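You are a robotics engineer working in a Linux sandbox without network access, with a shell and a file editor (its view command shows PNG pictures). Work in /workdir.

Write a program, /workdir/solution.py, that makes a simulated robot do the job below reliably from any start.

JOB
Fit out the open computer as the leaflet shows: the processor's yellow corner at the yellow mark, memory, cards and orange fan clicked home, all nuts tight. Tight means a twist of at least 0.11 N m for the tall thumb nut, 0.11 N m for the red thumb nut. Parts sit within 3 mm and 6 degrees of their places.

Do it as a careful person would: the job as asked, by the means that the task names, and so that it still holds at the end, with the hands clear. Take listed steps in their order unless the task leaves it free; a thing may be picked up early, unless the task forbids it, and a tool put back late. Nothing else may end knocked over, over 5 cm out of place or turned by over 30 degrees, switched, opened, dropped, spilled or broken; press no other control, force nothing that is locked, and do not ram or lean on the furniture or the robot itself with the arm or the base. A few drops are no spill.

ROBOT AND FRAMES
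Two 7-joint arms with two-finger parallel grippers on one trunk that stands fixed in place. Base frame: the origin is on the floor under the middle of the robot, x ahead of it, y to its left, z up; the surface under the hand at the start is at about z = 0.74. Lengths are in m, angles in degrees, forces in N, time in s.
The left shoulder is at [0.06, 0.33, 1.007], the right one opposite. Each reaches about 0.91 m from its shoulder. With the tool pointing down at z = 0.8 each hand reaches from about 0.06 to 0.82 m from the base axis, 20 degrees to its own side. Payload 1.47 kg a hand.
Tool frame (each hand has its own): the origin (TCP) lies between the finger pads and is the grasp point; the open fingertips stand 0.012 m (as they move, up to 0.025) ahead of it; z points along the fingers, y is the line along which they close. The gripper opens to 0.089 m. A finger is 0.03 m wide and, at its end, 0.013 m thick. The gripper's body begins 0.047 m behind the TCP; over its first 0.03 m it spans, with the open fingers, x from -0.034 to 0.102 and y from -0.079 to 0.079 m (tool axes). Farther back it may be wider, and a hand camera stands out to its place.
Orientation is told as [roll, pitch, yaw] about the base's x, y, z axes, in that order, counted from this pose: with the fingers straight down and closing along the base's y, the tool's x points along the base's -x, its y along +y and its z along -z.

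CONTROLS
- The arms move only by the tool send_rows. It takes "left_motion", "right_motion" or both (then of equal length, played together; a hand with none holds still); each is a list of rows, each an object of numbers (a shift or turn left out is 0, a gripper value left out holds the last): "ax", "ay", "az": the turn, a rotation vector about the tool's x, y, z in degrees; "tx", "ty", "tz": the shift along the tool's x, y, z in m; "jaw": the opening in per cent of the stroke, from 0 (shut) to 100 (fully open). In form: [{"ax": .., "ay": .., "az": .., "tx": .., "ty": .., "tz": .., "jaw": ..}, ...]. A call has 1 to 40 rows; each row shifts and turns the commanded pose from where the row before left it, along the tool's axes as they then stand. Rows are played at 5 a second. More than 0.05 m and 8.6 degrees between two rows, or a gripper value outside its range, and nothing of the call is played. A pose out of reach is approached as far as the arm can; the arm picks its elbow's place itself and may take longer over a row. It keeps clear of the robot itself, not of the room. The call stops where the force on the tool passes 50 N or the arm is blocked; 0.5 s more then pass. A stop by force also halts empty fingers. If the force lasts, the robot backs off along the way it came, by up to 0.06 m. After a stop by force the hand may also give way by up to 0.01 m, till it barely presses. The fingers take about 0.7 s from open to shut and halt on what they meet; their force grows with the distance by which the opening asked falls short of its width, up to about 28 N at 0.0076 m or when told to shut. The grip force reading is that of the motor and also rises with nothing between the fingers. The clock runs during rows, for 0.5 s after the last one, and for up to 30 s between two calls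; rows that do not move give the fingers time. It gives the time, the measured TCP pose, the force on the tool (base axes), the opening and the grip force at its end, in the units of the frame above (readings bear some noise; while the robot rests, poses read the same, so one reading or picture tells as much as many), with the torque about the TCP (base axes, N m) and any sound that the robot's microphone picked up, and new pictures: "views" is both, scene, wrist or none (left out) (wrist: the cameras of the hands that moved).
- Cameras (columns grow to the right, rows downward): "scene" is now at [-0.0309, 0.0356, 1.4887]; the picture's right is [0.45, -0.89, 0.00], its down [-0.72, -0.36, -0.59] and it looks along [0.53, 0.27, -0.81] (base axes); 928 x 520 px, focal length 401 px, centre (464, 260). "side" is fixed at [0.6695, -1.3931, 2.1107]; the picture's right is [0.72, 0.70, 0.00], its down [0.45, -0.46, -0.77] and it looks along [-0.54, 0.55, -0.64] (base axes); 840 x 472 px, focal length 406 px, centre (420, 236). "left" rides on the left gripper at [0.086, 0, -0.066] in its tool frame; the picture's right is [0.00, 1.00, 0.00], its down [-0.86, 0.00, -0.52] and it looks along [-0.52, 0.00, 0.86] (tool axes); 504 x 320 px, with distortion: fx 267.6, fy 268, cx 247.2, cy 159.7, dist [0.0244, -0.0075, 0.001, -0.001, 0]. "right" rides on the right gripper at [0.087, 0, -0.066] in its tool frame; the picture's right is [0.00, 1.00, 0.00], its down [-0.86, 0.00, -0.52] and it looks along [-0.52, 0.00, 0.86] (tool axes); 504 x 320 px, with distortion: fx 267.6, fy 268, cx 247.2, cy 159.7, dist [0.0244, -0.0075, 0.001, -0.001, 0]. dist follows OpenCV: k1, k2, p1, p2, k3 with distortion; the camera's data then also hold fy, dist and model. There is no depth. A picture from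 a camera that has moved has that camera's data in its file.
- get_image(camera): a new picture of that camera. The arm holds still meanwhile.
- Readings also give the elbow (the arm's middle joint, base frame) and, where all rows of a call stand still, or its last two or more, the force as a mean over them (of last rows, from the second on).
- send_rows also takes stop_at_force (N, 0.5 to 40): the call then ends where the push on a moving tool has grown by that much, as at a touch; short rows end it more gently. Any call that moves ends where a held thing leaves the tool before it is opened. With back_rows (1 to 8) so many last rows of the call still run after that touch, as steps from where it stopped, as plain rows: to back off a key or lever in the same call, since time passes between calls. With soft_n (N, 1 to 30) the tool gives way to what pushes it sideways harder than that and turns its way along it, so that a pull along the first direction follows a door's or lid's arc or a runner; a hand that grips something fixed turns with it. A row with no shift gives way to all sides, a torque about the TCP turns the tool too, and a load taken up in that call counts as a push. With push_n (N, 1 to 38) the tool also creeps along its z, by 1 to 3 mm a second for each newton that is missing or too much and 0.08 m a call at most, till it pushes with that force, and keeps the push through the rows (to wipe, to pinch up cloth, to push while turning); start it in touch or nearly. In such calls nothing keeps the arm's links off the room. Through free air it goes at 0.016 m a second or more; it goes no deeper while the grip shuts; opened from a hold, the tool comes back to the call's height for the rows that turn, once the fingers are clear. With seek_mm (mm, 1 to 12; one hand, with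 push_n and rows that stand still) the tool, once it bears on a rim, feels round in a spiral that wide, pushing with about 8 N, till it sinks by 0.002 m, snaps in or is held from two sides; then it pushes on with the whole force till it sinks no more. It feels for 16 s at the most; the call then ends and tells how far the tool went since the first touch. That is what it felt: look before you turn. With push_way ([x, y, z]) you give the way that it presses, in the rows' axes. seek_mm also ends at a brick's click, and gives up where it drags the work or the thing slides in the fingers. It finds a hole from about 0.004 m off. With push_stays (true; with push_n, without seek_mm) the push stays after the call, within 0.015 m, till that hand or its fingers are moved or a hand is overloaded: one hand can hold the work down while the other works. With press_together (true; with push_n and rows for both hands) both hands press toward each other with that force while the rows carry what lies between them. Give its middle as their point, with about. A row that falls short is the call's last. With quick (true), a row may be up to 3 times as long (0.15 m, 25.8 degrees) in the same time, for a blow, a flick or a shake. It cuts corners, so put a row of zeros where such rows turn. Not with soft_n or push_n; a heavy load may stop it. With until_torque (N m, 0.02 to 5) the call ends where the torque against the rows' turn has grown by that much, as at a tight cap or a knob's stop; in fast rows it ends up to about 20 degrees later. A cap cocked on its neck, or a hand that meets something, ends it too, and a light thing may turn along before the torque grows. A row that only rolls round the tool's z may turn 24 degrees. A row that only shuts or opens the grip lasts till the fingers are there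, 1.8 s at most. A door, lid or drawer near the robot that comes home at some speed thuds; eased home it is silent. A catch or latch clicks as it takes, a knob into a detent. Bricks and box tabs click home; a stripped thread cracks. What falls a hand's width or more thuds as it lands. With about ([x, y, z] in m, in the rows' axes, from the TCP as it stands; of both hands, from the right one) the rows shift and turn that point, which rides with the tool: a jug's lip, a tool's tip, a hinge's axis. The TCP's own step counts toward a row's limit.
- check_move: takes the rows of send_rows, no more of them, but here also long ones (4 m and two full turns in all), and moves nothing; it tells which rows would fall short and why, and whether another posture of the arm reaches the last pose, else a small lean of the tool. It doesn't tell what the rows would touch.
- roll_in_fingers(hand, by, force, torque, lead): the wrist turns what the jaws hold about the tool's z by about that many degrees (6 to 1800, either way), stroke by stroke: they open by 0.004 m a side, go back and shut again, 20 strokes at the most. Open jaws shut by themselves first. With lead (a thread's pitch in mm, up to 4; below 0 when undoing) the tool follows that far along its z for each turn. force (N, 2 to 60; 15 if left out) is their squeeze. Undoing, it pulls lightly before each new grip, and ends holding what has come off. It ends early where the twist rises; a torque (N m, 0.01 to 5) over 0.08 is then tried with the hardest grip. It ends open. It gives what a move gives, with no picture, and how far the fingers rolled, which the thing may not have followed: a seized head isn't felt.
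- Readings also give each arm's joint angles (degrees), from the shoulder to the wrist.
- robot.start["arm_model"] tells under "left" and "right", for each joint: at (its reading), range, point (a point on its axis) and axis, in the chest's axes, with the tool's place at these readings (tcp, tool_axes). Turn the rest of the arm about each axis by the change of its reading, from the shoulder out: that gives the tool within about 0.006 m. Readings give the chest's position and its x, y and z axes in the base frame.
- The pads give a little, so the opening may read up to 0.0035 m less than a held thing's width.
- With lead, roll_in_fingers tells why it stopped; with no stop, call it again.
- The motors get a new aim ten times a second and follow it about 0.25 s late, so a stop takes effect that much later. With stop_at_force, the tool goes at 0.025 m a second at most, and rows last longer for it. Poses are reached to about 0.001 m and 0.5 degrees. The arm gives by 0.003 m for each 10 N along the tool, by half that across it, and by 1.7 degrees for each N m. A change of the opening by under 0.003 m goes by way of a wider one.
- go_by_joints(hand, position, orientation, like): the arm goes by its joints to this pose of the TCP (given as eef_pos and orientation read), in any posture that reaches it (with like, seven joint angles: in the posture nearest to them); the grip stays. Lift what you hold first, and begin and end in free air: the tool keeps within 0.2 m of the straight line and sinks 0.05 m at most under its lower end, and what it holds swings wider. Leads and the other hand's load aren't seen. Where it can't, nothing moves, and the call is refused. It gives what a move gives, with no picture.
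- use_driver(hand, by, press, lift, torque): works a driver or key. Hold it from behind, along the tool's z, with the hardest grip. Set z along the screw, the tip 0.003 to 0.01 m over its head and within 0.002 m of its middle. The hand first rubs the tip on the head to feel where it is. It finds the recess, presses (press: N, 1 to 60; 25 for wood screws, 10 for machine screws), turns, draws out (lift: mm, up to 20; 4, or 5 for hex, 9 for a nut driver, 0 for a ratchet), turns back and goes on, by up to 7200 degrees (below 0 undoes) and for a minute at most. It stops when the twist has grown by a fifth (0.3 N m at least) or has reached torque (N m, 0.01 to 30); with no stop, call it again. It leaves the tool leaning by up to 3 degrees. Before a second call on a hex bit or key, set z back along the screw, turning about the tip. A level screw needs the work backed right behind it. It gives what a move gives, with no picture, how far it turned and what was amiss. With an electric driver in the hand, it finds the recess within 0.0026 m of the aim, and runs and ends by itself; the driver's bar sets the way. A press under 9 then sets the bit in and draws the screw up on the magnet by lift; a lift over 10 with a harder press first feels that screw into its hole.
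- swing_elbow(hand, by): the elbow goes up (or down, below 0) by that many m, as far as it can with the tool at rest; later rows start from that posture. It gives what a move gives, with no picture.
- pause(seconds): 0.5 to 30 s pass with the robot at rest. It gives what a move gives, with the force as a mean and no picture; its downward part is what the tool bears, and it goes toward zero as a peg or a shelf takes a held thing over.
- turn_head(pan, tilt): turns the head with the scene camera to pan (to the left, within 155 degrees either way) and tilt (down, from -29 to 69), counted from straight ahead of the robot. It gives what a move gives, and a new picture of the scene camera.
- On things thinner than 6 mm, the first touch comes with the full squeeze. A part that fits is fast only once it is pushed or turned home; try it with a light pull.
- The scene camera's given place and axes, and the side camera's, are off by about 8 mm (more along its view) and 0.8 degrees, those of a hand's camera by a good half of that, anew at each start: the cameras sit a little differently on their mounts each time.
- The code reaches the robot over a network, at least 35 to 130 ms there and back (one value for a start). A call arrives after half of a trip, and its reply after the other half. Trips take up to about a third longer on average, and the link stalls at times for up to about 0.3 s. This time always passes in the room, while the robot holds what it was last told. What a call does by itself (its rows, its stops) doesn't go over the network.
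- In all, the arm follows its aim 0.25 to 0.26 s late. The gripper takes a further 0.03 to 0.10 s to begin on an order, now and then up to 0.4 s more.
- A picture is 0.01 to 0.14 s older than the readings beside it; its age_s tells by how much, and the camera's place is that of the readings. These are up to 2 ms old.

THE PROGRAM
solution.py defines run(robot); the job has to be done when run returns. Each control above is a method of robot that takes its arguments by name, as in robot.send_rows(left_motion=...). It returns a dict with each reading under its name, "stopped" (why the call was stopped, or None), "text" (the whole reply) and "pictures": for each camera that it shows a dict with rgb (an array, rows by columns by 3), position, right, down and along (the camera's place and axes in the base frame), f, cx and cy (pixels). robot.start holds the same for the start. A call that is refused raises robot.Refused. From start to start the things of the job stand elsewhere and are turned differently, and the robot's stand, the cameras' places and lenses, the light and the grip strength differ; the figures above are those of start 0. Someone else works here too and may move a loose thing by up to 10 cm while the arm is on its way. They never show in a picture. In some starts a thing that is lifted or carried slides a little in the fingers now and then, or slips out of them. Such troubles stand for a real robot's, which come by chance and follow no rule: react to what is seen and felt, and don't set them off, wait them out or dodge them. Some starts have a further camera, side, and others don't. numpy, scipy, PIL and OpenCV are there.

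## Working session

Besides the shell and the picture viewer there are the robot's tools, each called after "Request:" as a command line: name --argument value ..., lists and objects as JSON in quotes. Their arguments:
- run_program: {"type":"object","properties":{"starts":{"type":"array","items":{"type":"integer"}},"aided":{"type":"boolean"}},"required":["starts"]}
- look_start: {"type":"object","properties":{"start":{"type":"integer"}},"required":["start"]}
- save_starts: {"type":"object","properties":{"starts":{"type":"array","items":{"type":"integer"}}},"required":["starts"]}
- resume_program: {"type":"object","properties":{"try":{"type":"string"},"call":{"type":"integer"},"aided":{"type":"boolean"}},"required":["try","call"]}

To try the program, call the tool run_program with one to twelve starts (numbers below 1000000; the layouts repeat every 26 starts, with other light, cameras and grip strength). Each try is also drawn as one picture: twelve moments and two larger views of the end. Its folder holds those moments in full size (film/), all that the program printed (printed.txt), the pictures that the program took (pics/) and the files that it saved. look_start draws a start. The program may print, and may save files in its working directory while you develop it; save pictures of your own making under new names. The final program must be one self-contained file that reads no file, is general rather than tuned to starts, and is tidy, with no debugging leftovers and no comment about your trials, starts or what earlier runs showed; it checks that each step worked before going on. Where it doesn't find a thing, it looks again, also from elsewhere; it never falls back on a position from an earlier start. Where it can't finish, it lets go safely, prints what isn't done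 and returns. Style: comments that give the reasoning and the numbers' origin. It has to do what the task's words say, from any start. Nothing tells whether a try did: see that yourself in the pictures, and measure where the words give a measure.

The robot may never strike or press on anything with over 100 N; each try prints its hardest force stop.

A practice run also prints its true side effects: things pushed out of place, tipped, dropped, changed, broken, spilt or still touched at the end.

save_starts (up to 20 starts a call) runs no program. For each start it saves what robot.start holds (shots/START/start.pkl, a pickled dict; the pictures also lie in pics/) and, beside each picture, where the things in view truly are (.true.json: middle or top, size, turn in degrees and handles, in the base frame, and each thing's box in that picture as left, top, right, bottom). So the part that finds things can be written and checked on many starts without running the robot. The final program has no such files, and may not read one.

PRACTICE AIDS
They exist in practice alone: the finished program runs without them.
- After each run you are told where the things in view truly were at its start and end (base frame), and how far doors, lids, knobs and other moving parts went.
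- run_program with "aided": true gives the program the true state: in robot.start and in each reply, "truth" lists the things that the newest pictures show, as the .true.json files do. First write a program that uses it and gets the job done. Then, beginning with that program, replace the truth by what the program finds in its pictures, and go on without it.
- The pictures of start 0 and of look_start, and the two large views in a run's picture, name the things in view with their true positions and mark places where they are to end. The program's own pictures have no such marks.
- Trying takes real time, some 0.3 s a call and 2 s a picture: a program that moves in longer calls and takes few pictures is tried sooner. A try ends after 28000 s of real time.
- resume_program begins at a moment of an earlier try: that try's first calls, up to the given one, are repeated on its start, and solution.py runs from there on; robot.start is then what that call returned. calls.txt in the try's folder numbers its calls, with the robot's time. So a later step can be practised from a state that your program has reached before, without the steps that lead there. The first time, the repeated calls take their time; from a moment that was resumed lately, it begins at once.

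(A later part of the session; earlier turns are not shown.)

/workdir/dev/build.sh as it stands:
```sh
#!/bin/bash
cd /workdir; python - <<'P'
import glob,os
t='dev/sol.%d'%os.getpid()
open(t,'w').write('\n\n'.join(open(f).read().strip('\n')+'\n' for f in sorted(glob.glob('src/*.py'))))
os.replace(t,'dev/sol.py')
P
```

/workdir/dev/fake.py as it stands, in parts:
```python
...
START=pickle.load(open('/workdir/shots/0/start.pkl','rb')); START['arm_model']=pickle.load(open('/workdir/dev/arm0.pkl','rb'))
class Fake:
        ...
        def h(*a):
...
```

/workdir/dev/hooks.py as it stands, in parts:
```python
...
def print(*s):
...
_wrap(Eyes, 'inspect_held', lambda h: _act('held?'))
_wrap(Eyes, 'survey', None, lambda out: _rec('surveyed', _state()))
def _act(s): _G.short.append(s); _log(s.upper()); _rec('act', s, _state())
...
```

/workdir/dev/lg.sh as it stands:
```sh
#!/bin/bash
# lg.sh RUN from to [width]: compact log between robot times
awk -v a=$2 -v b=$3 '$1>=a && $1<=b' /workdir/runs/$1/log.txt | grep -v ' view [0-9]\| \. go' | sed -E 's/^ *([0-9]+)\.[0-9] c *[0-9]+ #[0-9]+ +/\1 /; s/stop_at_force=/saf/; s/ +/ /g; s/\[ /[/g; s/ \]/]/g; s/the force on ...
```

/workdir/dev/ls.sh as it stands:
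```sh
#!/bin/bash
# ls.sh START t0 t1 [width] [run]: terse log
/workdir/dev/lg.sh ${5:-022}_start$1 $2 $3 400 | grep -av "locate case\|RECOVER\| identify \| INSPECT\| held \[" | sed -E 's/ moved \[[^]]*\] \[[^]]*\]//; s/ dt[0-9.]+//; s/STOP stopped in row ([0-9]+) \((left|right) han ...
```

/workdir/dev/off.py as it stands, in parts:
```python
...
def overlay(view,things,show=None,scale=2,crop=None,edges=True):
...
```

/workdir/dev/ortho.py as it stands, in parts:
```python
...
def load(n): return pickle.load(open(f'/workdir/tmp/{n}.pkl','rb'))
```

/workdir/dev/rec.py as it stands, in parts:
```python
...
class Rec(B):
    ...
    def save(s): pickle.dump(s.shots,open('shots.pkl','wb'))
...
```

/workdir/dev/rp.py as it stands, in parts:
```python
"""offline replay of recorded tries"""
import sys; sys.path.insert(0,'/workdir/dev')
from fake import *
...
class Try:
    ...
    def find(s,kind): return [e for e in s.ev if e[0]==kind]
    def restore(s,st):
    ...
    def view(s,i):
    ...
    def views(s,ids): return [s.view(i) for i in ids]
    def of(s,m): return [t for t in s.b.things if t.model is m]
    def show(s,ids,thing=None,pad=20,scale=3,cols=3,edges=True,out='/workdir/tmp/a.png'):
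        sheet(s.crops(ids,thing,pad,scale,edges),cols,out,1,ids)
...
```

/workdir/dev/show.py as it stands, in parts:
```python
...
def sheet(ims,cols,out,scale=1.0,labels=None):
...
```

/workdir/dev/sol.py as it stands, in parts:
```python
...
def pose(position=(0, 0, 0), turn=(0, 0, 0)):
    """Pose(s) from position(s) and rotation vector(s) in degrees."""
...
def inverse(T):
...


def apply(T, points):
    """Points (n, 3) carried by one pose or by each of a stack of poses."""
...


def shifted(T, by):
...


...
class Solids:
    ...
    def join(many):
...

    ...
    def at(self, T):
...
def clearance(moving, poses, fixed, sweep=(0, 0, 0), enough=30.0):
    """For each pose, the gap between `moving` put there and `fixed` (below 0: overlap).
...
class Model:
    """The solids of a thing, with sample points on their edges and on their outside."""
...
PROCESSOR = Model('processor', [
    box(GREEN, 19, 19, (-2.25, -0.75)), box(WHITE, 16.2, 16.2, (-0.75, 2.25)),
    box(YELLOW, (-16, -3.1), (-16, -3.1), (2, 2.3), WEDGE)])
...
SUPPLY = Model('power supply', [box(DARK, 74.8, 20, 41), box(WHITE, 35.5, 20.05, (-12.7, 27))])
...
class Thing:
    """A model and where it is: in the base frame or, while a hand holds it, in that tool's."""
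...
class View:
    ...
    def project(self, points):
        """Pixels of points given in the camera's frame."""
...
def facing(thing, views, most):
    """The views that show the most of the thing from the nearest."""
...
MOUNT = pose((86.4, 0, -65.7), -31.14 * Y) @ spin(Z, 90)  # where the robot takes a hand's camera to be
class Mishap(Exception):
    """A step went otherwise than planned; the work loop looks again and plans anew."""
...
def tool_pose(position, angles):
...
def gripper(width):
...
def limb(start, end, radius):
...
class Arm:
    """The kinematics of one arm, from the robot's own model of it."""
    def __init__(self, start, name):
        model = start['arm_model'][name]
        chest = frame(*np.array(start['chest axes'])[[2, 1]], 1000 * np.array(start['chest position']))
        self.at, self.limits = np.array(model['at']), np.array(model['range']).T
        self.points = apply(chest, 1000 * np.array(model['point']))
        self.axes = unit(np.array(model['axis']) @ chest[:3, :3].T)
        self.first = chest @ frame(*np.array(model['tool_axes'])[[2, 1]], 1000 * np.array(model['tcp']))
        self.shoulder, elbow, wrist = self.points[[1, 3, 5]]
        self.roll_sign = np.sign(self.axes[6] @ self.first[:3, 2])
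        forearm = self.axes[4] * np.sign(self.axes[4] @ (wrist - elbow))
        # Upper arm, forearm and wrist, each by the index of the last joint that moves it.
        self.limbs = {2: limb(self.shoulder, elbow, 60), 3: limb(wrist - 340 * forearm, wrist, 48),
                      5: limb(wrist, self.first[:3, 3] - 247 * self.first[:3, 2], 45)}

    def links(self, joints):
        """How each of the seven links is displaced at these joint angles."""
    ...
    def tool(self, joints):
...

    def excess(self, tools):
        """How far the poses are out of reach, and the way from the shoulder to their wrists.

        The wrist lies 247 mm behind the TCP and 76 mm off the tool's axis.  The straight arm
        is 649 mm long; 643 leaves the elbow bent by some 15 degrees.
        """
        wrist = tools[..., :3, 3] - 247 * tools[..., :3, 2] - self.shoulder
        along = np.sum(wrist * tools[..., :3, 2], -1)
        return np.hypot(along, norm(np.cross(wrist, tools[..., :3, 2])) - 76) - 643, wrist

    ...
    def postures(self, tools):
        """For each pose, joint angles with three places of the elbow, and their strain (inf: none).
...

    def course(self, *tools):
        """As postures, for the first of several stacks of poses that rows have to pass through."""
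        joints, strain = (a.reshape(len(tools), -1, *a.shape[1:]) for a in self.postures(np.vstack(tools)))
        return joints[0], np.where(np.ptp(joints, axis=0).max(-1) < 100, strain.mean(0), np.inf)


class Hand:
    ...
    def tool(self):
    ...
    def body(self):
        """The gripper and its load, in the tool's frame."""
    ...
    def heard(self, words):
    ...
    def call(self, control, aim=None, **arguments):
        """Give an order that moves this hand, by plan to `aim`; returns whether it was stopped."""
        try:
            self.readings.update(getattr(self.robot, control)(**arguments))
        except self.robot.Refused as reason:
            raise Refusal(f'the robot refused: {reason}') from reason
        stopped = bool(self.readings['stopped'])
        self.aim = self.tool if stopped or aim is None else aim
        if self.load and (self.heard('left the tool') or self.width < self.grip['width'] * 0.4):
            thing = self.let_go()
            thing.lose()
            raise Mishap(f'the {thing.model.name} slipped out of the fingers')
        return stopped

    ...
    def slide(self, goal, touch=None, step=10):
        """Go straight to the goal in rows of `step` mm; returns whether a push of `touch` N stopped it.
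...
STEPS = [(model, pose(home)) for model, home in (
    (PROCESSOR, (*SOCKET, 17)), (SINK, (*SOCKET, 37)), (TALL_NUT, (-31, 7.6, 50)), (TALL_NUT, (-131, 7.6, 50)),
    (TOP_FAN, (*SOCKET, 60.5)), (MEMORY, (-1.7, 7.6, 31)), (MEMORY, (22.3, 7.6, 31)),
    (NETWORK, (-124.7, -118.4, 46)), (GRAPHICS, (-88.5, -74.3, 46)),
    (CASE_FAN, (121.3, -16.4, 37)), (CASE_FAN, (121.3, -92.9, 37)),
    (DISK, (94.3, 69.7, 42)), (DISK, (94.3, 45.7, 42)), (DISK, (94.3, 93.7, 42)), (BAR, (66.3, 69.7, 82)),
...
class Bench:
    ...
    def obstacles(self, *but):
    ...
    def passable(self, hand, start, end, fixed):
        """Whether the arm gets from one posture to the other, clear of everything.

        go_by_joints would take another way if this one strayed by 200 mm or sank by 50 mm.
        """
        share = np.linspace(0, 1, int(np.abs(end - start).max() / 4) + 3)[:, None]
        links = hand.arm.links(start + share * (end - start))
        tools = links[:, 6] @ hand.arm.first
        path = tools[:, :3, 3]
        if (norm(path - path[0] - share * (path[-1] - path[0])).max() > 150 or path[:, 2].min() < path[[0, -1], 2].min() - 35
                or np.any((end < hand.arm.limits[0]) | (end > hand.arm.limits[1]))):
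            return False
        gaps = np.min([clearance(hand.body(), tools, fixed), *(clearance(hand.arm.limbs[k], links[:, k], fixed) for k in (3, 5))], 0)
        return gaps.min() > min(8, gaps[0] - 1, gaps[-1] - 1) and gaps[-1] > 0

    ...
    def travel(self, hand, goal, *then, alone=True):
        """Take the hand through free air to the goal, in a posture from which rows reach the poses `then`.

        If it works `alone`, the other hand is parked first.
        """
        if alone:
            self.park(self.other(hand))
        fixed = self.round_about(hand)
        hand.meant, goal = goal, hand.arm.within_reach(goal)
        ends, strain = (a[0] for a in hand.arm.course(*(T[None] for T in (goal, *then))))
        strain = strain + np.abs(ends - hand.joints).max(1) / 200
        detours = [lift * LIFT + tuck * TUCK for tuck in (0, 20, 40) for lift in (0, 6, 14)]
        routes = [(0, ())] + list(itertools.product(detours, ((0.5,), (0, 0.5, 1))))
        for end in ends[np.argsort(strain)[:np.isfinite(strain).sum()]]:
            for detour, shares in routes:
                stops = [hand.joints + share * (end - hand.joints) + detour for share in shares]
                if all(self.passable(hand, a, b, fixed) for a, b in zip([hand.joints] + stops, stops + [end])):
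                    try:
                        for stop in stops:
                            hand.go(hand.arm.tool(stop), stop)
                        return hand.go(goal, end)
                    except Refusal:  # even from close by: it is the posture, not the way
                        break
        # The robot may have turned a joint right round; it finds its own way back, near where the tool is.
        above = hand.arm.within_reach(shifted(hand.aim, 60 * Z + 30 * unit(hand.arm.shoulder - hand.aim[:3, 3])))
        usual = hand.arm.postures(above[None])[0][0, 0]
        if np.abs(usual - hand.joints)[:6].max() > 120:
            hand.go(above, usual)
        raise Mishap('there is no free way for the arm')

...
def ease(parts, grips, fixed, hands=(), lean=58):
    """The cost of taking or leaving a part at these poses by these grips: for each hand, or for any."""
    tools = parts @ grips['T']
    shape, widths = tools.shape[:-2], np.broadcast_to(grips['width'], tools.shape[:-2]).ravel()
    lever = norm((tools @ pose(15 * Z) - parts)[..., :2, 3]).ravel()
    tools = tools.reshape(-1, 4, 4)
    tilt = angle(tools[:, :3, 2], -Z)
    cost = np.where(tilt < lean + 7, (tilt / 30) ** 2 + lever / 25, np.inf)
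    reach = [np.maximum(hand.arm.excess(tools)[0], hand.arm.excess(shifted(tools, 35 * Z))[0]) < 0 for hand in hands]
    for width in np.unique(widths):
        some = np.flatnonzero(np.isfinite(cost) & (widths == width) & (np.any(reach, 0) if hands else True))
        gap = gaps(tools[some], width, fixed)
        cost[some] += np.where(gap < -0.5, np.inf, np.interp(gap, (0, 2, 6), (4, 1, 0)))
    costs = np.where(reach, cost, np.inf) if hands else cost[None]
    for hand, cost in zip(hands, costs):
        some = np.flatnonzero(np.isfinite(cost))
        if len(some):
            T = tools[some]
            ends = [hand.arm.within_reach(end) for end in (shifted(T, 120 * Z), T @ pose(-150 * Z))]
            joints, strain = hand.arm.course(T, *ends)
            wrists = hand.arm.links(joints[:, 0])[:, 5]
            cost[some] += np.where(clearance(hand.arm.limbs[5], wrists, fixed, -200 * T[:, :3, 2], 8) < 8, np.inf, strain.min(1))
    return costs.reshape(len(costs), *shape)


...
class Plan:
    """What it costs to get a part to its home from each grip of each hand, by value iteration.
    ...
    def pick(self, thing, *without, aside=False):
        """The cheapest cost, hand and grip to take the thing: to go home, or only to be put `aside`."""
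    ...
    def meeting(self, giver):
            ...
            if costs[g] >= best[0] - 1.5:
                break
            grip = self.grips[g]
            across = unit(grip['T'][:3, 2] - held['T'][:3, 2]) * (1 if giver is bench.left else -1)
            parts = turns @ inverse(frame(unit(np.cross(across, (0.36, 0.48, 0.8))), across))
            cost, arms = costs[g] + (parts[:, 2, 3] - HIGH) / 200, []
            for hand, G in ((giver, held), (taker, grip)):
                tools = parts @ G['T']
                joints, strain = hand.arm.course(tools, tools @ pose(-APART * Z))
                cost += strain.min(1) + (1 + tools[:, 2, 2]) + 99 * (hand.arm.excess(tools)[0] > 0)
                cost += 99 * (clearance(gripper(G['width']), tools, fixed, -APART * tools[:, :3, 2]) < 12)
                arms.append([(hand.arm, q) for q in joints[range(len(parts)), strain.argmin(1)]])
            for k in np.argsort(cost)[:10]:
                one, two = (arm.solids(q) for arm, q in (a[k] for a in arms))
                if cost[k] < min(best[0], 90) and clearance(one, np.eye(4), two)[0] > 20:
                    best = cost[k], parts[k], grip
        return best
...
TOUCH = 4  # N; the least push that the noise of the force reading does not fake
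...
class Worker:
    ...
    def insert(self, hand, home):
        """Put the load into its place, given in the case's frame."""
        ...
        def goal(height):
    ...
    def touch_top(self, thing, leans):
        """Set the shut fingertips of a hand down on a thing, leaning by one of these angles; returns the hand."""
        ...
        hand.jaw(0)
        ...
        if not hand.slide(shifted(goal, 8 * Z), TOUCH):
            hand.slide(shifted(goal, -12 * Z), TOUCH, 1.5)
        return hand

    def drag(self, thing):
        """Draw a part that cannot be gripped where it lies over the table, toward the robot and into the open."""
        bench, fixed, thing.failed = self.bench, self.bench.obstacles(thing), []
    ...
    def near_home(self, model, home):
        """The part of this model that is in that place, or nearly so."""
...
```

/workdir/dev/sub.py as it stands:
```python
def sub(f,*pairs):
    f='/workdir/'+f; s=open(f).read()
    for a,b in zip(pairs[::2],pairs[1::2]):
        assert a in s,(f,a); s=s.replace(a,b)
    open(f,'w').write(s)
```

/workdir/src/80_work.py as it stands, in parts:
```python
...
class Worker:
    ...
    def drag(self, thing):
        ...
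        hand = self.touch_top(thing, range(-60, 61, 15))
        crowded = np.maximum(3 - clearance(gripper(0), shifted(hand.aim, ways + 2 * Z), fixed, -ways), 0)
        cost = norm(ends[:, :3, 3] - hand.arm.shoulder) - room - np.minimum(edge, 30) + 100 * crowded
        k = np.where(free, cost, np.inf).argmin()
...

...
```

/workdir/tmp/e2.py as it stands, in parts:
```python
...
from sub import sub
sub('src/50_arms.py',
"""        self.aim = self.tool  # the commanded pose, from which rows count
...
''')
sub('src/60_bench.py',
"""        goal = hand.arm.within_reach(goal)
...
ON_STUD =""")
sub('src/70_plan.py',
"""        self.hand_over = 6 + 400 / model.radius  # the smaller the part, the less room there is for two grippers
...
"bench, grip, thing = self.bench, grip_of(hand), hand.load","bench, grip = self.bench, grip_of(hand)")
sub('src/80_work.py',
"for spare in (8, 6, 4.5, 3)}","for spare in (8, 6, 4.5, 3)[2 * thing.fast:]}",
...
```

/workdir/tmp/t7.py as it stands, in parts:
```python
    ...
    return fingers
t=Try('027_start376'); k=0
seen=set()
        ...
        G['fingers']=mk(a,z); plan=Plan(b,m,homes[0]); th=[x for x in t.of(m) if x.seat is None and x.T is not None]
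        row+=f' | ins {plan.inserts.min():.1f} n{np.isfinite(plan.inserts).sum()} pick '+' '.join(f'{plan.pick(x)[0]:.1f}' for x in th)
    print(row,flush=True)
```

Request:
resume_program --try "027_start371" --call 101 --aided true

```text
start 371: the program ran to its end; ended at 1153 s after 417 calls; force stops 0; side effects: none; picture: runs/030_start371/film.png
truly, at the start (base frame, m): open computer case middle [0.516, 0.259, 0.787], turned -86.0 degrees; processor middle [0.806, -0.097, 0.742], turned 139.0 degrees; heat sink middle [0.564, 0.003, 0.757], turned -6.0 degrees; disk drive middle [0.603, 0.544, 0.787], turned -88.0 degrees; disk drive middle [0.645, 0.546, 0.787], turned -88.0 degrees; disk drive middle [0.687, 0.547, 0.787], turned -88.0 degrees; clamp bar middle [0.389, 0.594, 0.745], turned -89.0 degrees; case fan middle [0.413, 0.017, 0.77], turned 44.0 degrees; case fan middle [0.401, -0.058, 0.77], turned -96.0 degrees; power supply middle [0.493, -0.151, 0.781], turned 70.0 degrees; tall thumb nut middle [0.701, 0.154, 0.763], turned -23.0 degrees; tall thumb nut middle [0.896, 0.082, 0.763], turned -168.0 degrees; orange fan middle [0.592, -0.105, 0.749], turned -75.0 degrees; memory stick middle [0.435, 0.539, 0.768], turned 2.0 degrees; memory stick middle [0.477, 0.54, 0.768], turned 2.0 degrees; graphics card middle [0.554, 0.55, 0.784], turned -88.0 degrees
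truly, at the end (base frame, m): open computer case middle [0.516, 0.259, 0.787], turned -86.0 degrees; processor middle [0.847, -0.128, 0.742], turned 139.0 degrees; heat sink middle [0.564, 0.003, 0.757], turned -6.0 degrees; disk drive middle [0.603, 0.544, 0.787], turned -88.0 degrees; disk drive middle [0.645, 0.546, 0.787], turned -88.0 degrees; disk drive middle [0.687, 0.547, 0.787], turned -88.0 degrees; clamp bar middle [0.389, 0.594, 0.745], turned -89.0 degrees; case fan middle [0.413, 0.017, 0.77], turned 44.0 degrees; case fan middle [0.401, -0.058, 0.77], turned -96.0 degrees; power supply middle [0.493, -0.151, 0.781], turned 70.0 degrees; tall thumb nut middle [0.701, 0.154, 0.763], turned -23.0 degrees; tall thumb nut middle [0.896, 0.082, 0.763], turned -168.0 degrees; orange fan middle [0.592, -0.105, 0.749], turned -75.0 degrees; graphics card middle [0.554, 0.55, 0.784], turned -88.0 degrees; network card middle [0.512, 0.555, 0.784], turned -88.0 degrees; red thumb nut middle [0.824, 0.075, 0.75], turned -46.0 degrees
t 1153 cpu 222 views 143 lost: drag drag drag drag drag drag drag drag drag drag drag drag [1147 FAIL processor could not be put in]
```

```bash
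cd /workdir && dev/ls.sh 371 370 560 170 030 | grep -av search | head -40; grep -a "DRAG" -A3 runs/030_start371/log.txt | head -8 | cut -c1-250
```

```text
372 measure processor [30, 31, 32] met 93 97 83 83 93 96 96 96 95 of 174 err [0 0 0] yaw 139/139 tilt 0/0
372 inspected processor True err [0 0 0] yaw 139/139 tilt 0/0
372 DRAG
375 r 1 [0] -> [769 -130 923] [0 30 -179] F [0 0 0] w0 
384 r 12 [55 0 96] saf4 -> [852 -118 800] [0 -31 0] F [0 0 0] w0 the right forearm leant on something, up to 32 N | hardest press of base, trunk or arm so far: 32 N
387 r 14 [10 0 17] saf4 -> [855 -113 800] [1 -32 0] F [0 0 0] w0 STOP the right forearm leant on something, up to 53 N | hardest press of base, trunk or arm so far: 51 N 
392 r 20 [43 30 -27] push_n=6 -> [808 -88 769] [0 -33 0] F [2 -1 6] w0 the right forearm leant on something, up to 12 N | hardest press of base, trunk or arm so far: 51 N
398 r 15 [0 0 -148] saf16 -> [723 -90 885] [0 -32 0] F [0 0 0] w0 hardest press of base, trunk or arm so far: 51 N | stops so far: 1
415 measure processor [33, 34, 35] met 0 0 0 0 0 of 206 LOST
426 inspected processor False err [0 0 0] yaw 139/139 tilt 0/0
444 measure processor [40, 41, 42] met 94 95 82 84 94 95 95 95 95 of 157 err [-1 0 0] yaw 139/139 tilt 0/0
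444 inspected processor True err [-1 0 0] yaw 139/139 tilt 0/0
444 DRAG
446 r 1 [0] -> [772 -127 924] [0 -15 0] F [0 0 0] w0 hardest press of base, trunk or arm so far: 51 N | stops so far: 1
452 r 12 [55 0 96] saf4 -> [851 -120 797] [0 -31 0] F [0 0 0] w0 the right forearm leant on something, up to 27 N | hardest press of base, trunk or arm so far: 51 N | sto
455 r 14 [10 0 17] saf4 -> [855 -111 795] [0 -32 0] F [0 0 0] w0 STOP the right forearm leant on something, up to 52 N | hardest press of base, trunk or arm so far: 52 N 
460 r 20 [43 31 -27] push_n=6 -> [807 -88 769] [0 -33 0] F [3 -1 5] w0 the right forearm leant on something, up to 12 N | hardest press of base, trunk or arm so far: 52 N
467 r 15 [0 0 -148] saf16 -> [724 -86 886] [0 -32 0] F [0 0 0] w0 hardest press of base, trunk or arm so far: 52 N | stops so far: 2
484 measure processor [43, 44, 45] met 0 0 0 0 0 of 206 LOST
496 inspected processor False err [0 0 0] yaw 139/139 tilt 0/0
515 measure processor [50, 51, 52] met 94 95 82 84 94 95 97 97 97 of 164 err [0 0 0] yaw 139/139 tilt 0/0
515 inspected processor True err [0 0 0] yaw 139/139 tilt 0/0
515 DRAG
517 r 1 [0] -> [779 -137 927] [20 9 -88] F [0 0 0] w0 hardest press of base, trunk or arm so far: 52 N | stops so far: 2
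524 r 12 [55 0 96] saf4 -> [853 -119 801] [0 -31 0] F [0 0 0] w0 the right forearm leant on something, up to 34 N | hardest press of base, trunk or arm so far: 52 N | sto
527 r 14 [10 0 17] saf4 -> [856 -114 801] [0 -32 0] F [0 0 0] w0 STOP the right forearm leant on something, up to 52 N | hardest press of base, trunk or arm so far: 52 N 
531 r 20 [43 31 -27] push_n=6 -> [807 -88 768] [0 -33 0] F [1 -2 6] w0 the right forearm leant on something, up to 11 N | hardest press of base, trunk or arm so far: 52 N
538 r 15 [0 0 -148] saf16 -> [725 -88 887] [0 -32 0] F [0 0 0] w0 hardest press of base, trunk or arm so far: 52 N | stops so far: 3
554 measure processor [53, 54, 55] met 0 0 0 0 0 of 206 LOST
 372.4 c 132 #69     DRAG
 375.2 c 132 #70       . se r 1 [0. 0. 0.] [0.0]  -> [ 769.8 -130.   923.5] [   0.    30.1 -179.8] F [-0.8 -0.5  0. ] w0.2 dt2.8  
 379.6 c 132 #71       . go r     -> [ 848.1 -127.9  892.9] [  0.1 -30.    0. ] F [-0.2 -0.5  0.3] w0.2 dt4.4  
 384.8 c 132 #72       . se r 12 [55.7  0.  96.5]  stop_at_force=4 -> [ 852.5 -118.8  800.6] [  0.6 -31.5   0.2] F [ 0.4 -0.7 -0.2] w0.2 dt5.2  the right forearm leant on something, up to 32 N | hardest press of base, trunk or arm so far: 32 N
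--
 444.3 c 141 #100    DRAG
 446.2 c 141 #101      . se r 1 [0. 0. 0.] [0.0]  -> [ 772.4 -127.6  924.1] [ -0.1 -15.2  -0.1] F [-0.2  0.7 -0.2] w0.2 dt1.9  hardest press of base, trunk or arm so far: 51 N | stops so far: 1
 447.4 c 141 #102      . go r     -> [ 846.5 -127.   893. ] [  0.1 -29.9  -0.3] F [ 0.2 -0.5  0.4] w0.2 dt1.2  hardest press of base, trunk or arm so far: 51 N | stops so far: 1
```

```bash
cd /workdir && cat > tmp/t4.py <<'E'
import sys; sys.path.insert(0,'/workdir/dev')
from rp import *
t=Try('030_start371'); e=[e for e in t.find('act') if e[1]=='drag'][0]; t.restore(e[-1]); b=t.b; h=b.right
print(b.x,b.y)
T=tool_pose((852,-125,812),(0,-30,0)); q,s=h.arm.postures(T[None]); print(q.round(),s, h.arm.excess(T)[0])
for k in range(3):
    L=h.arm.links(q[0,k]); print([apply(L[j],h.arm.points[j][None])[0].round() for j in (3,5)], [clearance(h.arm.limbs[j],L[j],b.obstacles()).round() for j in (2,3,5)])
ids=[v.id for v in facing(Thing(SUPPLY,pose((700,-300,900))),t.views(range(30)),6)]
ims=[]
for v in t.views(ids):
    ims.append(overlay(v,[Thing(Model('r',[b.room[-1:],],1,loose=False),np.eye(4))] if 0 else b.known,scale=1))
sheet(ims,3,'/workdir/tmp/a.png',1,ids)
E
python3 tmp/t4.py 2>&1 | cut -c1-300; ls runs/030_start371/film | head -20; grep -ac "leant" runs/02[2-7]*/log.txt | grep -v ":0"
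```

```text
[346. 938.] [-162.  758.]
[[[  16.   67.    0.   49.  -14.   36. -155.]
  [   5.   70.   25.   47.  -44.   41. -144.]
  [  27.   70.  -25.   49.   20.   36. -169.]]] [[0.61 0.86  inf]] -11.376010529821315
[array([ 340., -251., 1073.]), array([ 669., -157.,  991.])] [array([11.]), array([21.]), array([15.])]
[array([ 350., -282., 1063.]), array([ 675., -169.,  995.])] [array([21.]), array([12.]), array([-0.])]
[array([ 330., -215., 1064.]), array([ 664., -140.,  988.])] [array([17.]), array([27.]), array([30.])]
00_219s.png
01_260s.png
02_297s.png
03_380s.png
04_447s.png
05_503s.png
06_593s.png
07_660s.png
08_778s.png
09_910s.png
10_1008s.png
11_1153s.png
```

View /workdir/runs/030_start371/film.png

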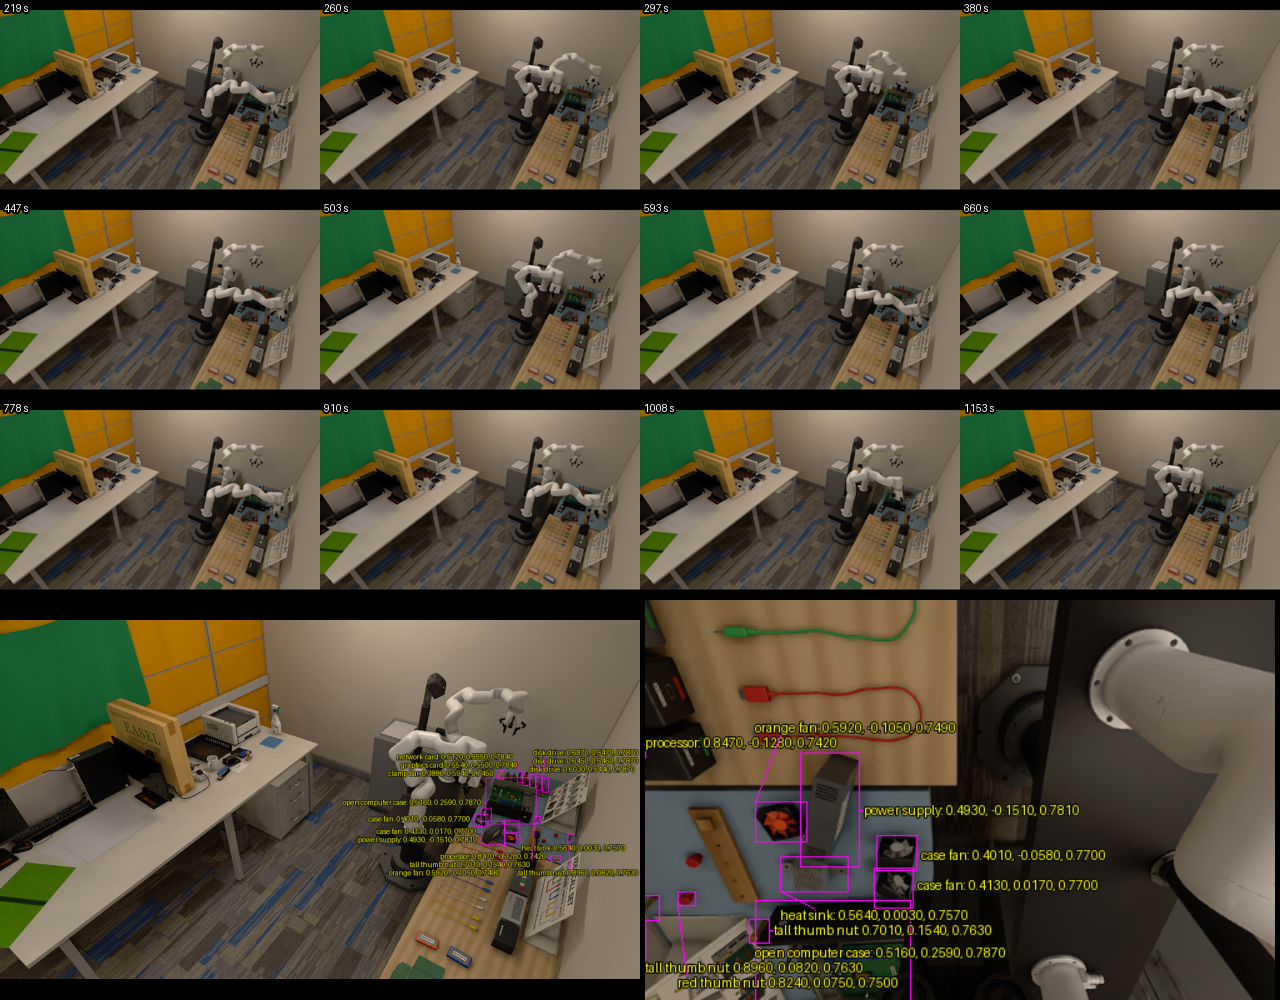

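```bash
cd /workdir && python3 - <<'E'
from PIL import Image
ims=[Image.open(f'runs/030_start371/film/{n}.png') for n in ('06_593s','08_778s','09_910s')]
w,h=ims[0].size; print(w,h)
o=Image.new('RGB',(1500,620))
for i,m in enumerate(ims): o.paste(m.crop((int(w*.72),int(h*.35),int(w*.97),int(h*.9))).resize((500,620),Image.LANCZOS),(500*i,0))
o.save('tmp/b.png')
E
grep -a "leant" runs/030_start371/log.txt | awk '{print $1}' | tr '\n' ' '
```

```text
640 400
384.8 387.5 392.0 452.4 455.9 460.5 524.5 527.2 531.8 593.3 596.6 601.2 653.1 655.9 660.5 720.2 723.1 727.7 786.1 789.7 794.2 855.1 857.7 862.3 920.7 924.2 928.7 990.9 994.1 998.6 1059.3 1063.0 1067.6 1132.7 1135.6 1140.2 
```

View /workdir/tmp/b.png

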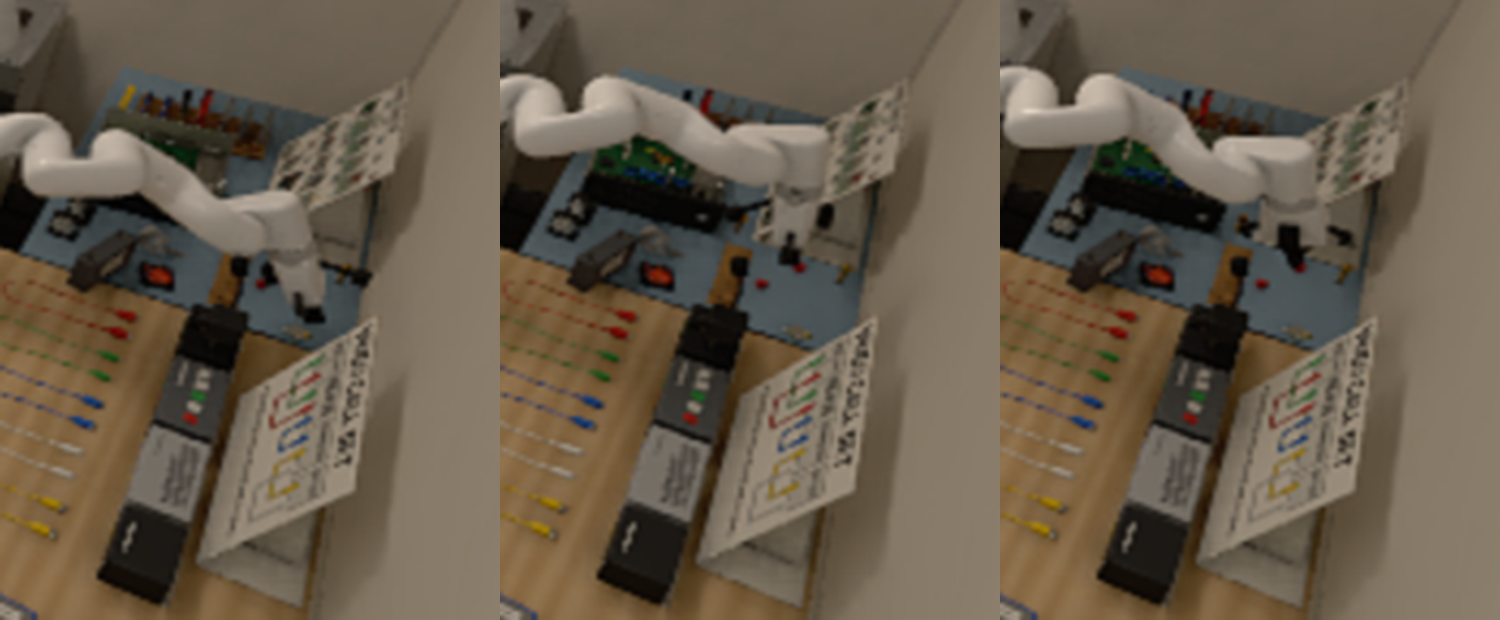

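View /workdir/tmp/a.png

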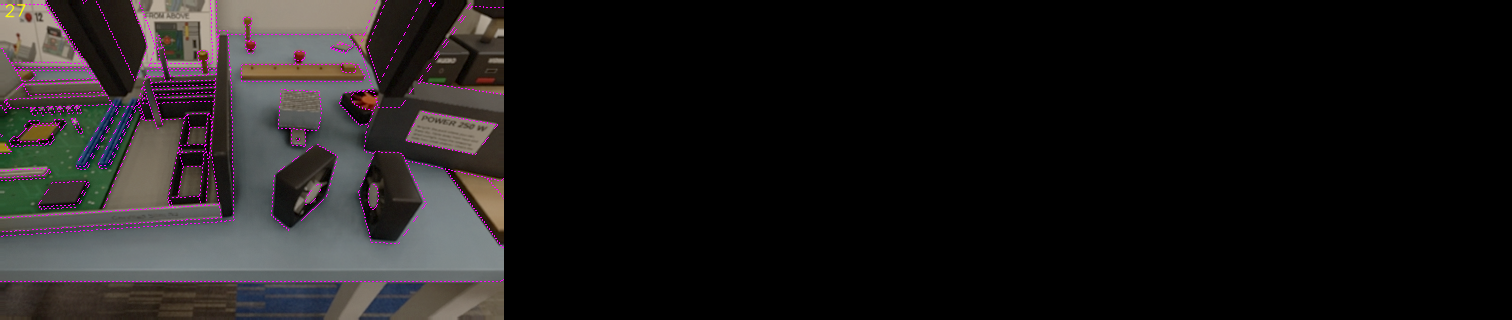

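```bash
cd /workdir && cat > tmp/t8.py <<'E'
import sys; sys.path.insert(0,'/workdir/dev')
from fake import *
r=Fake(); ims=[]
arms={n:Arm(START,n) for n in ('left','right')}
for st in sys.argv[1:]:
    s=pickle.load(open(f'/workdir/shots/{st}/start.pkl','rb')); p=s['pictures']['scene']; im=np.ascontiguousarray(p['rgb'][...,::-1]).copy()
    R=np.array([p['right'],p['down'],p['along']]); o=np.array(p['position'])*1e3
    def pr(P):
        c=(P-o)@R.T; return (c[:,:2]/np.maximum(c[:,2:],1)*p['f']+(p['cx'],p['cy'])).astype(int)
    for n,a in arms.items():
        L=a.links(np.array(s[n+'_joint angles']))
        for k,sol in a.limbs.items():
            for i in range(len(sol)):
                S=sol[i:i+1].at(L[k]); th=np.linspace(0,6.28,24); h=S.half[0]
                P=np.vstack([np.c_[h[0]*np.cos(th),h[0]*np.sin(th),0*th+z] for z in (-h[2],h[2])])
                if k>2: cv2.polylines(im,[cv2.convexHull(pr(apply(S.T[0],P)))],True,(255,0,255),1)
        w=apply(L[4],a.points[5]+np.outer([-100,-50,0,50],a.axes[5])); 
        for j,q in enumerate(pr(w)): cv2.circle(im,tuple(map(int,q)),3,(0,0,255) if j<2 else (0,200,0),-1)
    ims.append(im)
cv2.imwrite('/workdir/tmp/a.png',np.vstack(ims))
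E
python3 tmp/t8.py 0 10
```

```text
(no output)
```

View /workdir/tmp/a.png

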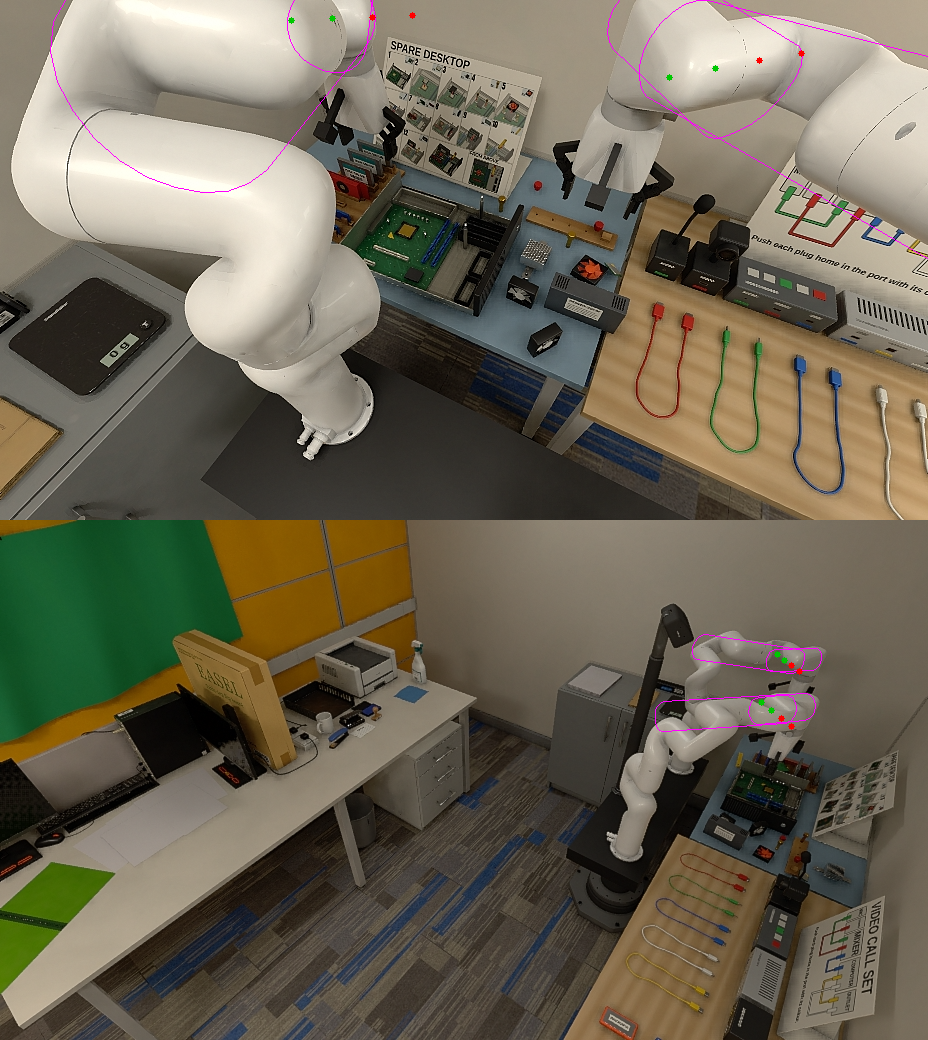

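```bash
cd /workdir && python3 - <<'E'
from PIL import Image
import glob
o=Image.new('RGB',(1500,500))
a=Image.open('tmp/a.png'); o.paste(a.crop((680,610,840,770)).resize((500,500),Image.LANCZOS),(0,0))
a=Image.open('start0/pics/000_side.png'); print(a.size); o.paste(a.crop((330,20,600,290)).resize((500,500),Image.LANCZOS),(500,0))
a=Image.open('runs/030_start371/film.png'); o.paste(a.crop((380,660,560,840)).resize((500,500),Image.LANCZOS),(1000,0))
o.save('tmp/b.png')
E
```

```text
(840, 472)
```

View /workdir/tmp/b.png

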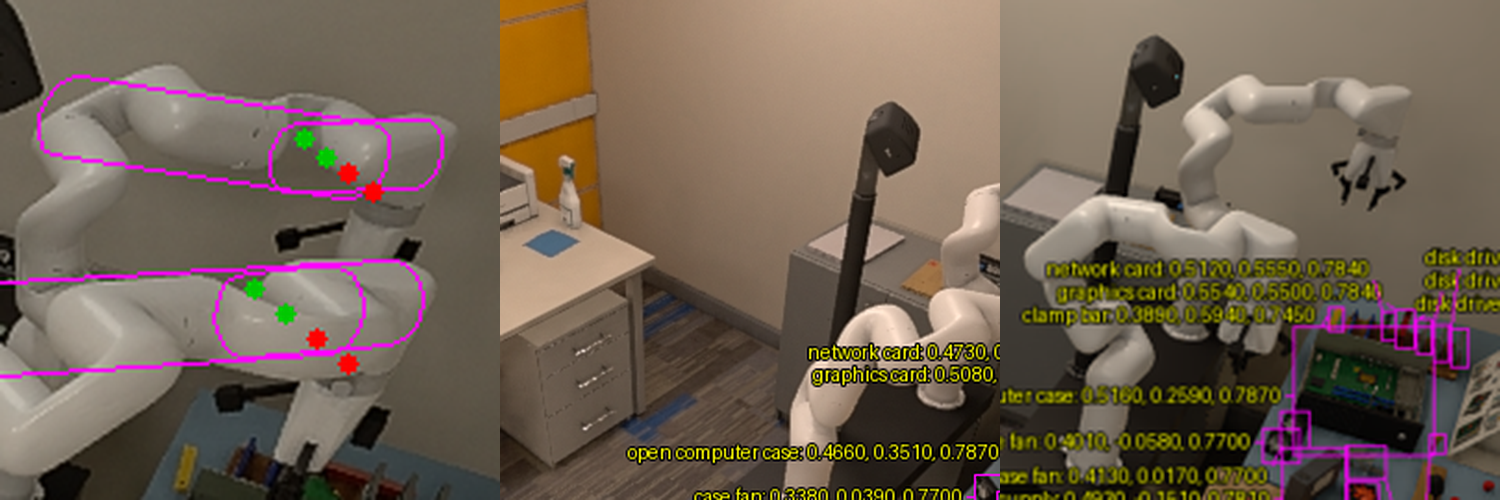

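```bash
cd /workdir && python3 - <<'E'
import sys; sys.path.insert(0,'dev')
from sub import sub
sub('src/50_arms.py','''        # Upper arm, forearm and wrist, each by the index of the last joint that moves it.
        self.limbs = {2: limb(self.shoulder, elbow, 60), 3: limb(wrist - 340 * forearm, wrist, 48),
''','''        bulge = wrist + 60 * self.axes[5] * np.sign(self.axes[5] @ np.cross(Z, wrist - self.shoulder) * self.shoulder[1])
        # Upper arm, forearm, its bulge on the outer side and wrist, each by the last joint that moves it.
        self.limbs = {2: limb(self.shoulder, elbow, 60), 3: limb(wrist - 340 * forearm, wrist, 48),
                      4: limb(bulge - 90 * forearm, bulge, 42),
''','''    def excess(self, tools):''','''    def room(self, joints, fixed):
        """The gap between the lower arm and the solids, up to 10 mm, at each of these joint angles."""
        links = self.links(joints)
        gaps = [clearance(self.limbs[k], links[..., k, :, :], fixed, enough=10) for k in (3, 4, 5)]
        return np.min(gaps, 0).reshape(joints.shape[:-1])

    def excess(self, tools):''','''    def course(self, *tools):
        """As postures, for the first of several stacks of poses that rows have to pass through."""
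        joints, strain = (a.reshape(len(tools), -1, *a.shape[1:]) for a in self.postures(np.vstack(tools)))
        return joints[0], np.where(np.ptp(joints, axis=0).max(-1) < 100, strain.mean(0), np.inf)
''','''    def course(self, fixed, *tools):
        """As postures, for the first of several stacks of poses that rows pass through, clear of `fixed`."""
        joints, strain = (a.reshape(len(tools), -1, *a.shape[1:]) for a in self.postures(np.vstack(tools)))
        free = (np.ptp(joints, axis=0).max(-1) < 100) & (self.room(joints, fixed).min(0) > 6)
        return joints[0], np.where(free, strain.mean(0), np.inf)
''',"stopped = bool(self.readings['stopped'])","stopped = bool(self.readings['stopped']) or self.heard('leant on')")
sub('src/60_bench.py','''        links = hand.arm.links(start + share * (end - start))
        tools = links[:, 6] @ hand.arm.first
''','''        joints = start + share * (end - start)
        tools = hand.arm.tool(joints)
''','''np.min([clearance(hand.body(), tools, fixed), *(clearance(hand.arm.limbs[k], links[:, k], fixed) for k in (3, 5))], 0)''',
'np.minimum(clearance(hand.body(), tools, fixed, enough=10), hand.arm.room(joints, fixed))',
'hand.arm.course(*(T[None]','hand.arm.course(self.obstacles(), *(T[None]')
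sub('src/70_plan.py','''            joints, strain = hand.arm.course(T, *ends)
            wrists = hand.arm.links(joints[:, 0])[:, 5]
            cost[some] += np.where(clearance(hand.arm.limbs[5], wrists, fixed, -200 * T[:, :3, 2], 8) < 8, np.inf, strain.min(1))
''','''            cost[some] += hand.arm.course(fixed, T, *ends)[1].min(1)
''','hand.arm.course(tools, tools @','hand.arm.course(fixed, tools, tools @')
sub('src/80_work.py','''            hand.slide(shifted(goal, -12 * Z), TOUCH, 1.5)
        return hand
''','''            hand.slide(shifted(goal, -12 * Z), TOUCH, 1.5)
        if hand.tool[2, 3] > goal[2, 3] + 15:
            raise Mishap(f'the hand met something on its way to the {thing.model.name}')
        return hand
''')
E
dev/build.sh; grep -n "course" dev/*.py | grep -v "sol.py" | cut -c1-120; cat > tmp/t4.py <<'E'
import sys; sys.path.insert(0,'/workdir/dev')
from rp import *
import time
t=Try('030_start371'); e=[e for e in t.find('act') if e[1]=='drag'][0]; t.restore(e[-1]); b=t.b; h=b.right; p=t.of(PROCESSOR)[0]
T=tool_pose((852,-125,812),(0,-30,0)); q,s=h.arm.postures(T[None]); print(h.arm.room(q,b.obstacles()))
h=t.w.touch_top(p,range(-60,61,15)); print(h.name,h.aim.round(2),h.joints.round(),h.arm.room(h.joints[None],b.obstacles()))
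t=Try('027_start376')
for e in t.find('step'):
    t.restore(e[-1]); b=t.b; m=MODELS[e[1]]
    homes=[h for mm,h in STEPS if mm is m and t.w.near_home(m,h) is None]
    if not homes: continue
    t0=time.time(); plan=Plan(b,m,homes[0]); th=[x for x in t.of(m) if x.seat is None and x.T is not None]
    print(e[1],f'{plan.inserts.min():.1f} n{np.isfinite(plan.inserts).sum()} pick '+' '.join(f'{plan.pick(x)[0]:.1f}' for x in th),f'{time.time()-t0:.1f}s',end='; ')
E
python3 tmp/t4.py 2>&1 | cut -c1-1300
```

```text
[[-21.8  -10.69 -14.48]]
right [[   0.68   -0.26    0.68  841.05]
 [  -0.18   -0.97   -0.18 -125.83]
 [   0.71    0.     -0.71  760.99]
 [   0.      0.      0.      1.  ]] [ 17.  67.   0.  59. -61.  25.  82.] [10.]
processor 0.4 n3 pick 16.6 0.1s; heat sink 0.0 n132 pick 5.2 0.9s; tall thumb nut 0.0 n12 pick 0.3 0.0 4.4s; tall thumb nut 0.0 n12 pick 0.3 2.1s; orange fan 0.9 n60 pick 0.9 0.7s; memory stick 1.2 n46 pick 4.2 4.1 0.4s; memory stick 0.8 n102 pick 1.6 0.5s; network card 0.2 n140 pick 0.8 0.5s; graphics card 0.2 n198 pick 0.7 0.9s; case fan 0.0 n128 pick 1.3 0.9 3.0s; case fan 0.9 n160 pick 1.4 1.7s; disk drive 0.0 n260 pick 0.4 1.2 0.0 2.3s; disk drive 1.0 n240 pick 2.1 2.8 2.0s; disk drive 1.0 n74 pick 2.7 0.6s; clamp bar 0.0 n60 pick 1.0 0.5s; red thumb nut 0.0 n12 pick 13.3 1.4 1.7s; red thumb nut 0.0 n12 pick 13.3 0.8s; power supply 0.0 n124 pick 0.0 1.7s; 
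```

```bash
cd /workdir && python3 - <<'E'
import sys; sys.path.insert(0,'dev')
from sub import sub
sub('src/80_work.py','''        crowded = np.maximum(3 - clearance(gripper(0), shifted(hand.aim, ways + 2 * Z), fixed, -ways), 0)
''','''        tools = shifted(hand.aim, ways + 2 * Z)
        crowded = np.maximum(3 - clearance(gripper(0), tools, fixed, -ways), 0)
        crowded += 10 * np.isinf(hand.arm.course(fixed, shifted(tools, -ways / 2), tools)[1].min(1))
''')
E
dev/build.sh; cat > tmp/t4.py <<'E'
import sys; sys.path.insert(0,'/workdir/dev')
from rp import *
import os
for run in sorted(os.listdir('/workdir/runs')):
    if run[:3] not in ('026','027'): continue
    t=Try(run); out=[]
    for e in t.find('locate'):
        st=e[-1]; st['tviews']=[]; t.restore(st); b=t.b; h=t.H[t.raw[e[2][-1]]['hand']]
        if len(e[2])<2: continue
        T=h.tool@pose(45*Z*(not h.load)); q=h.arm.postures(T[None])[0][0]; q=q[np.abs(q-h.joints)[:,:6].max(1).argmin()]
        r=h.arm.room(q[None],b.obstacles(b.things[e[1]]) )[0]
        if r<9: out.append(f"{b.things[e[1]].model.name[:4]}:{h.name[0]}{r:.0f}{T[:2,3].round()}")
    print(run,out,flush=True)
E
timeout 570 python3 tmp/t4.py 2>&1 | cut -c1-200
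```

```text
026_start318 []
026_start340 []
026_start346 []
026_start352 []
026_start355 []
026_start357 []
026_start358 []
026_start359 []
026_start360 []
026_start361 []
026_start362 []
026_start363 []
027_start364 []
027_start365 []
027_start368 []
027_start369 []
027_start370 []
027_start371 []
027_start372 ['proc:r-16[ 736. -125.]']
027_start374 []
027_start376 ['proc:r-20[ 710. -101.]', 'red :r-29[818. -44.]']
027_start379 []
027_start380 []
027_start385 ['red :r-26[ 775. -109.]']
```

```bash
cd /workdir && cat > tmp/t8.py <<'E'
import sys; sys.path.insert(0,'/workdir/dev')
from rp import *
ims=[];names=[]
for run in ('027_start371','027_start376','027_start372'):
    t=Try(run); t.restore(t.find('surveyed')[0][-1]); b=t.b; x0,y0=b.x[0],b.y[0]; print(run,x0,y0)
    P=np.array([x0+340,y0-100,930.]); c=[]
    for i in t.raw:
        d=t.raw[i]; cam=d['tools'][d['hand']]@MOUNT; p=apply(inverse(cam),P[None])[0]
        if p[2]>60 and abs(p[0]/p[2])<0.8 and abs(p[1]/p[2])<0.5: c.append((p[2],i))
    for _,i in sorted(c)[:3]:
        v=t.view(i); im=v.rgb[...,::-1].copy()
        for dz in (0,100,150,200,235):
            for dx in (300,350,400):
                for dy in (-70,-120):
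                    p=apply(inverse(v.camera),np.array([[x0+dx,y0+dy,740+dz]]))
                    if p[0,2]>20 and dz in(235,): cv2.circle(im,tuple(v.project(p)[0].round().astype(int).tolist()),2,(255,0,255) if dy==-70 else (0,255,0),-1)
        cv2.putText(im,f'{run[-3:]}:{i}',(3,15),0,.5,(0,255,255)); ims.append(im)
while len(ims)%3: ims.append(0*ims[0])
cv2.imwrite('/workdir/tmp/a.png',np.vstack([np.hstack(ims[i:i+3]) for i in range(0,len(ims),3)]))
E
python3 tmp/t8.py
```

```text
027_start371 346.0 -162.0
027_start376 346.0 -106.0
027_start372 290.0 -162.0
```

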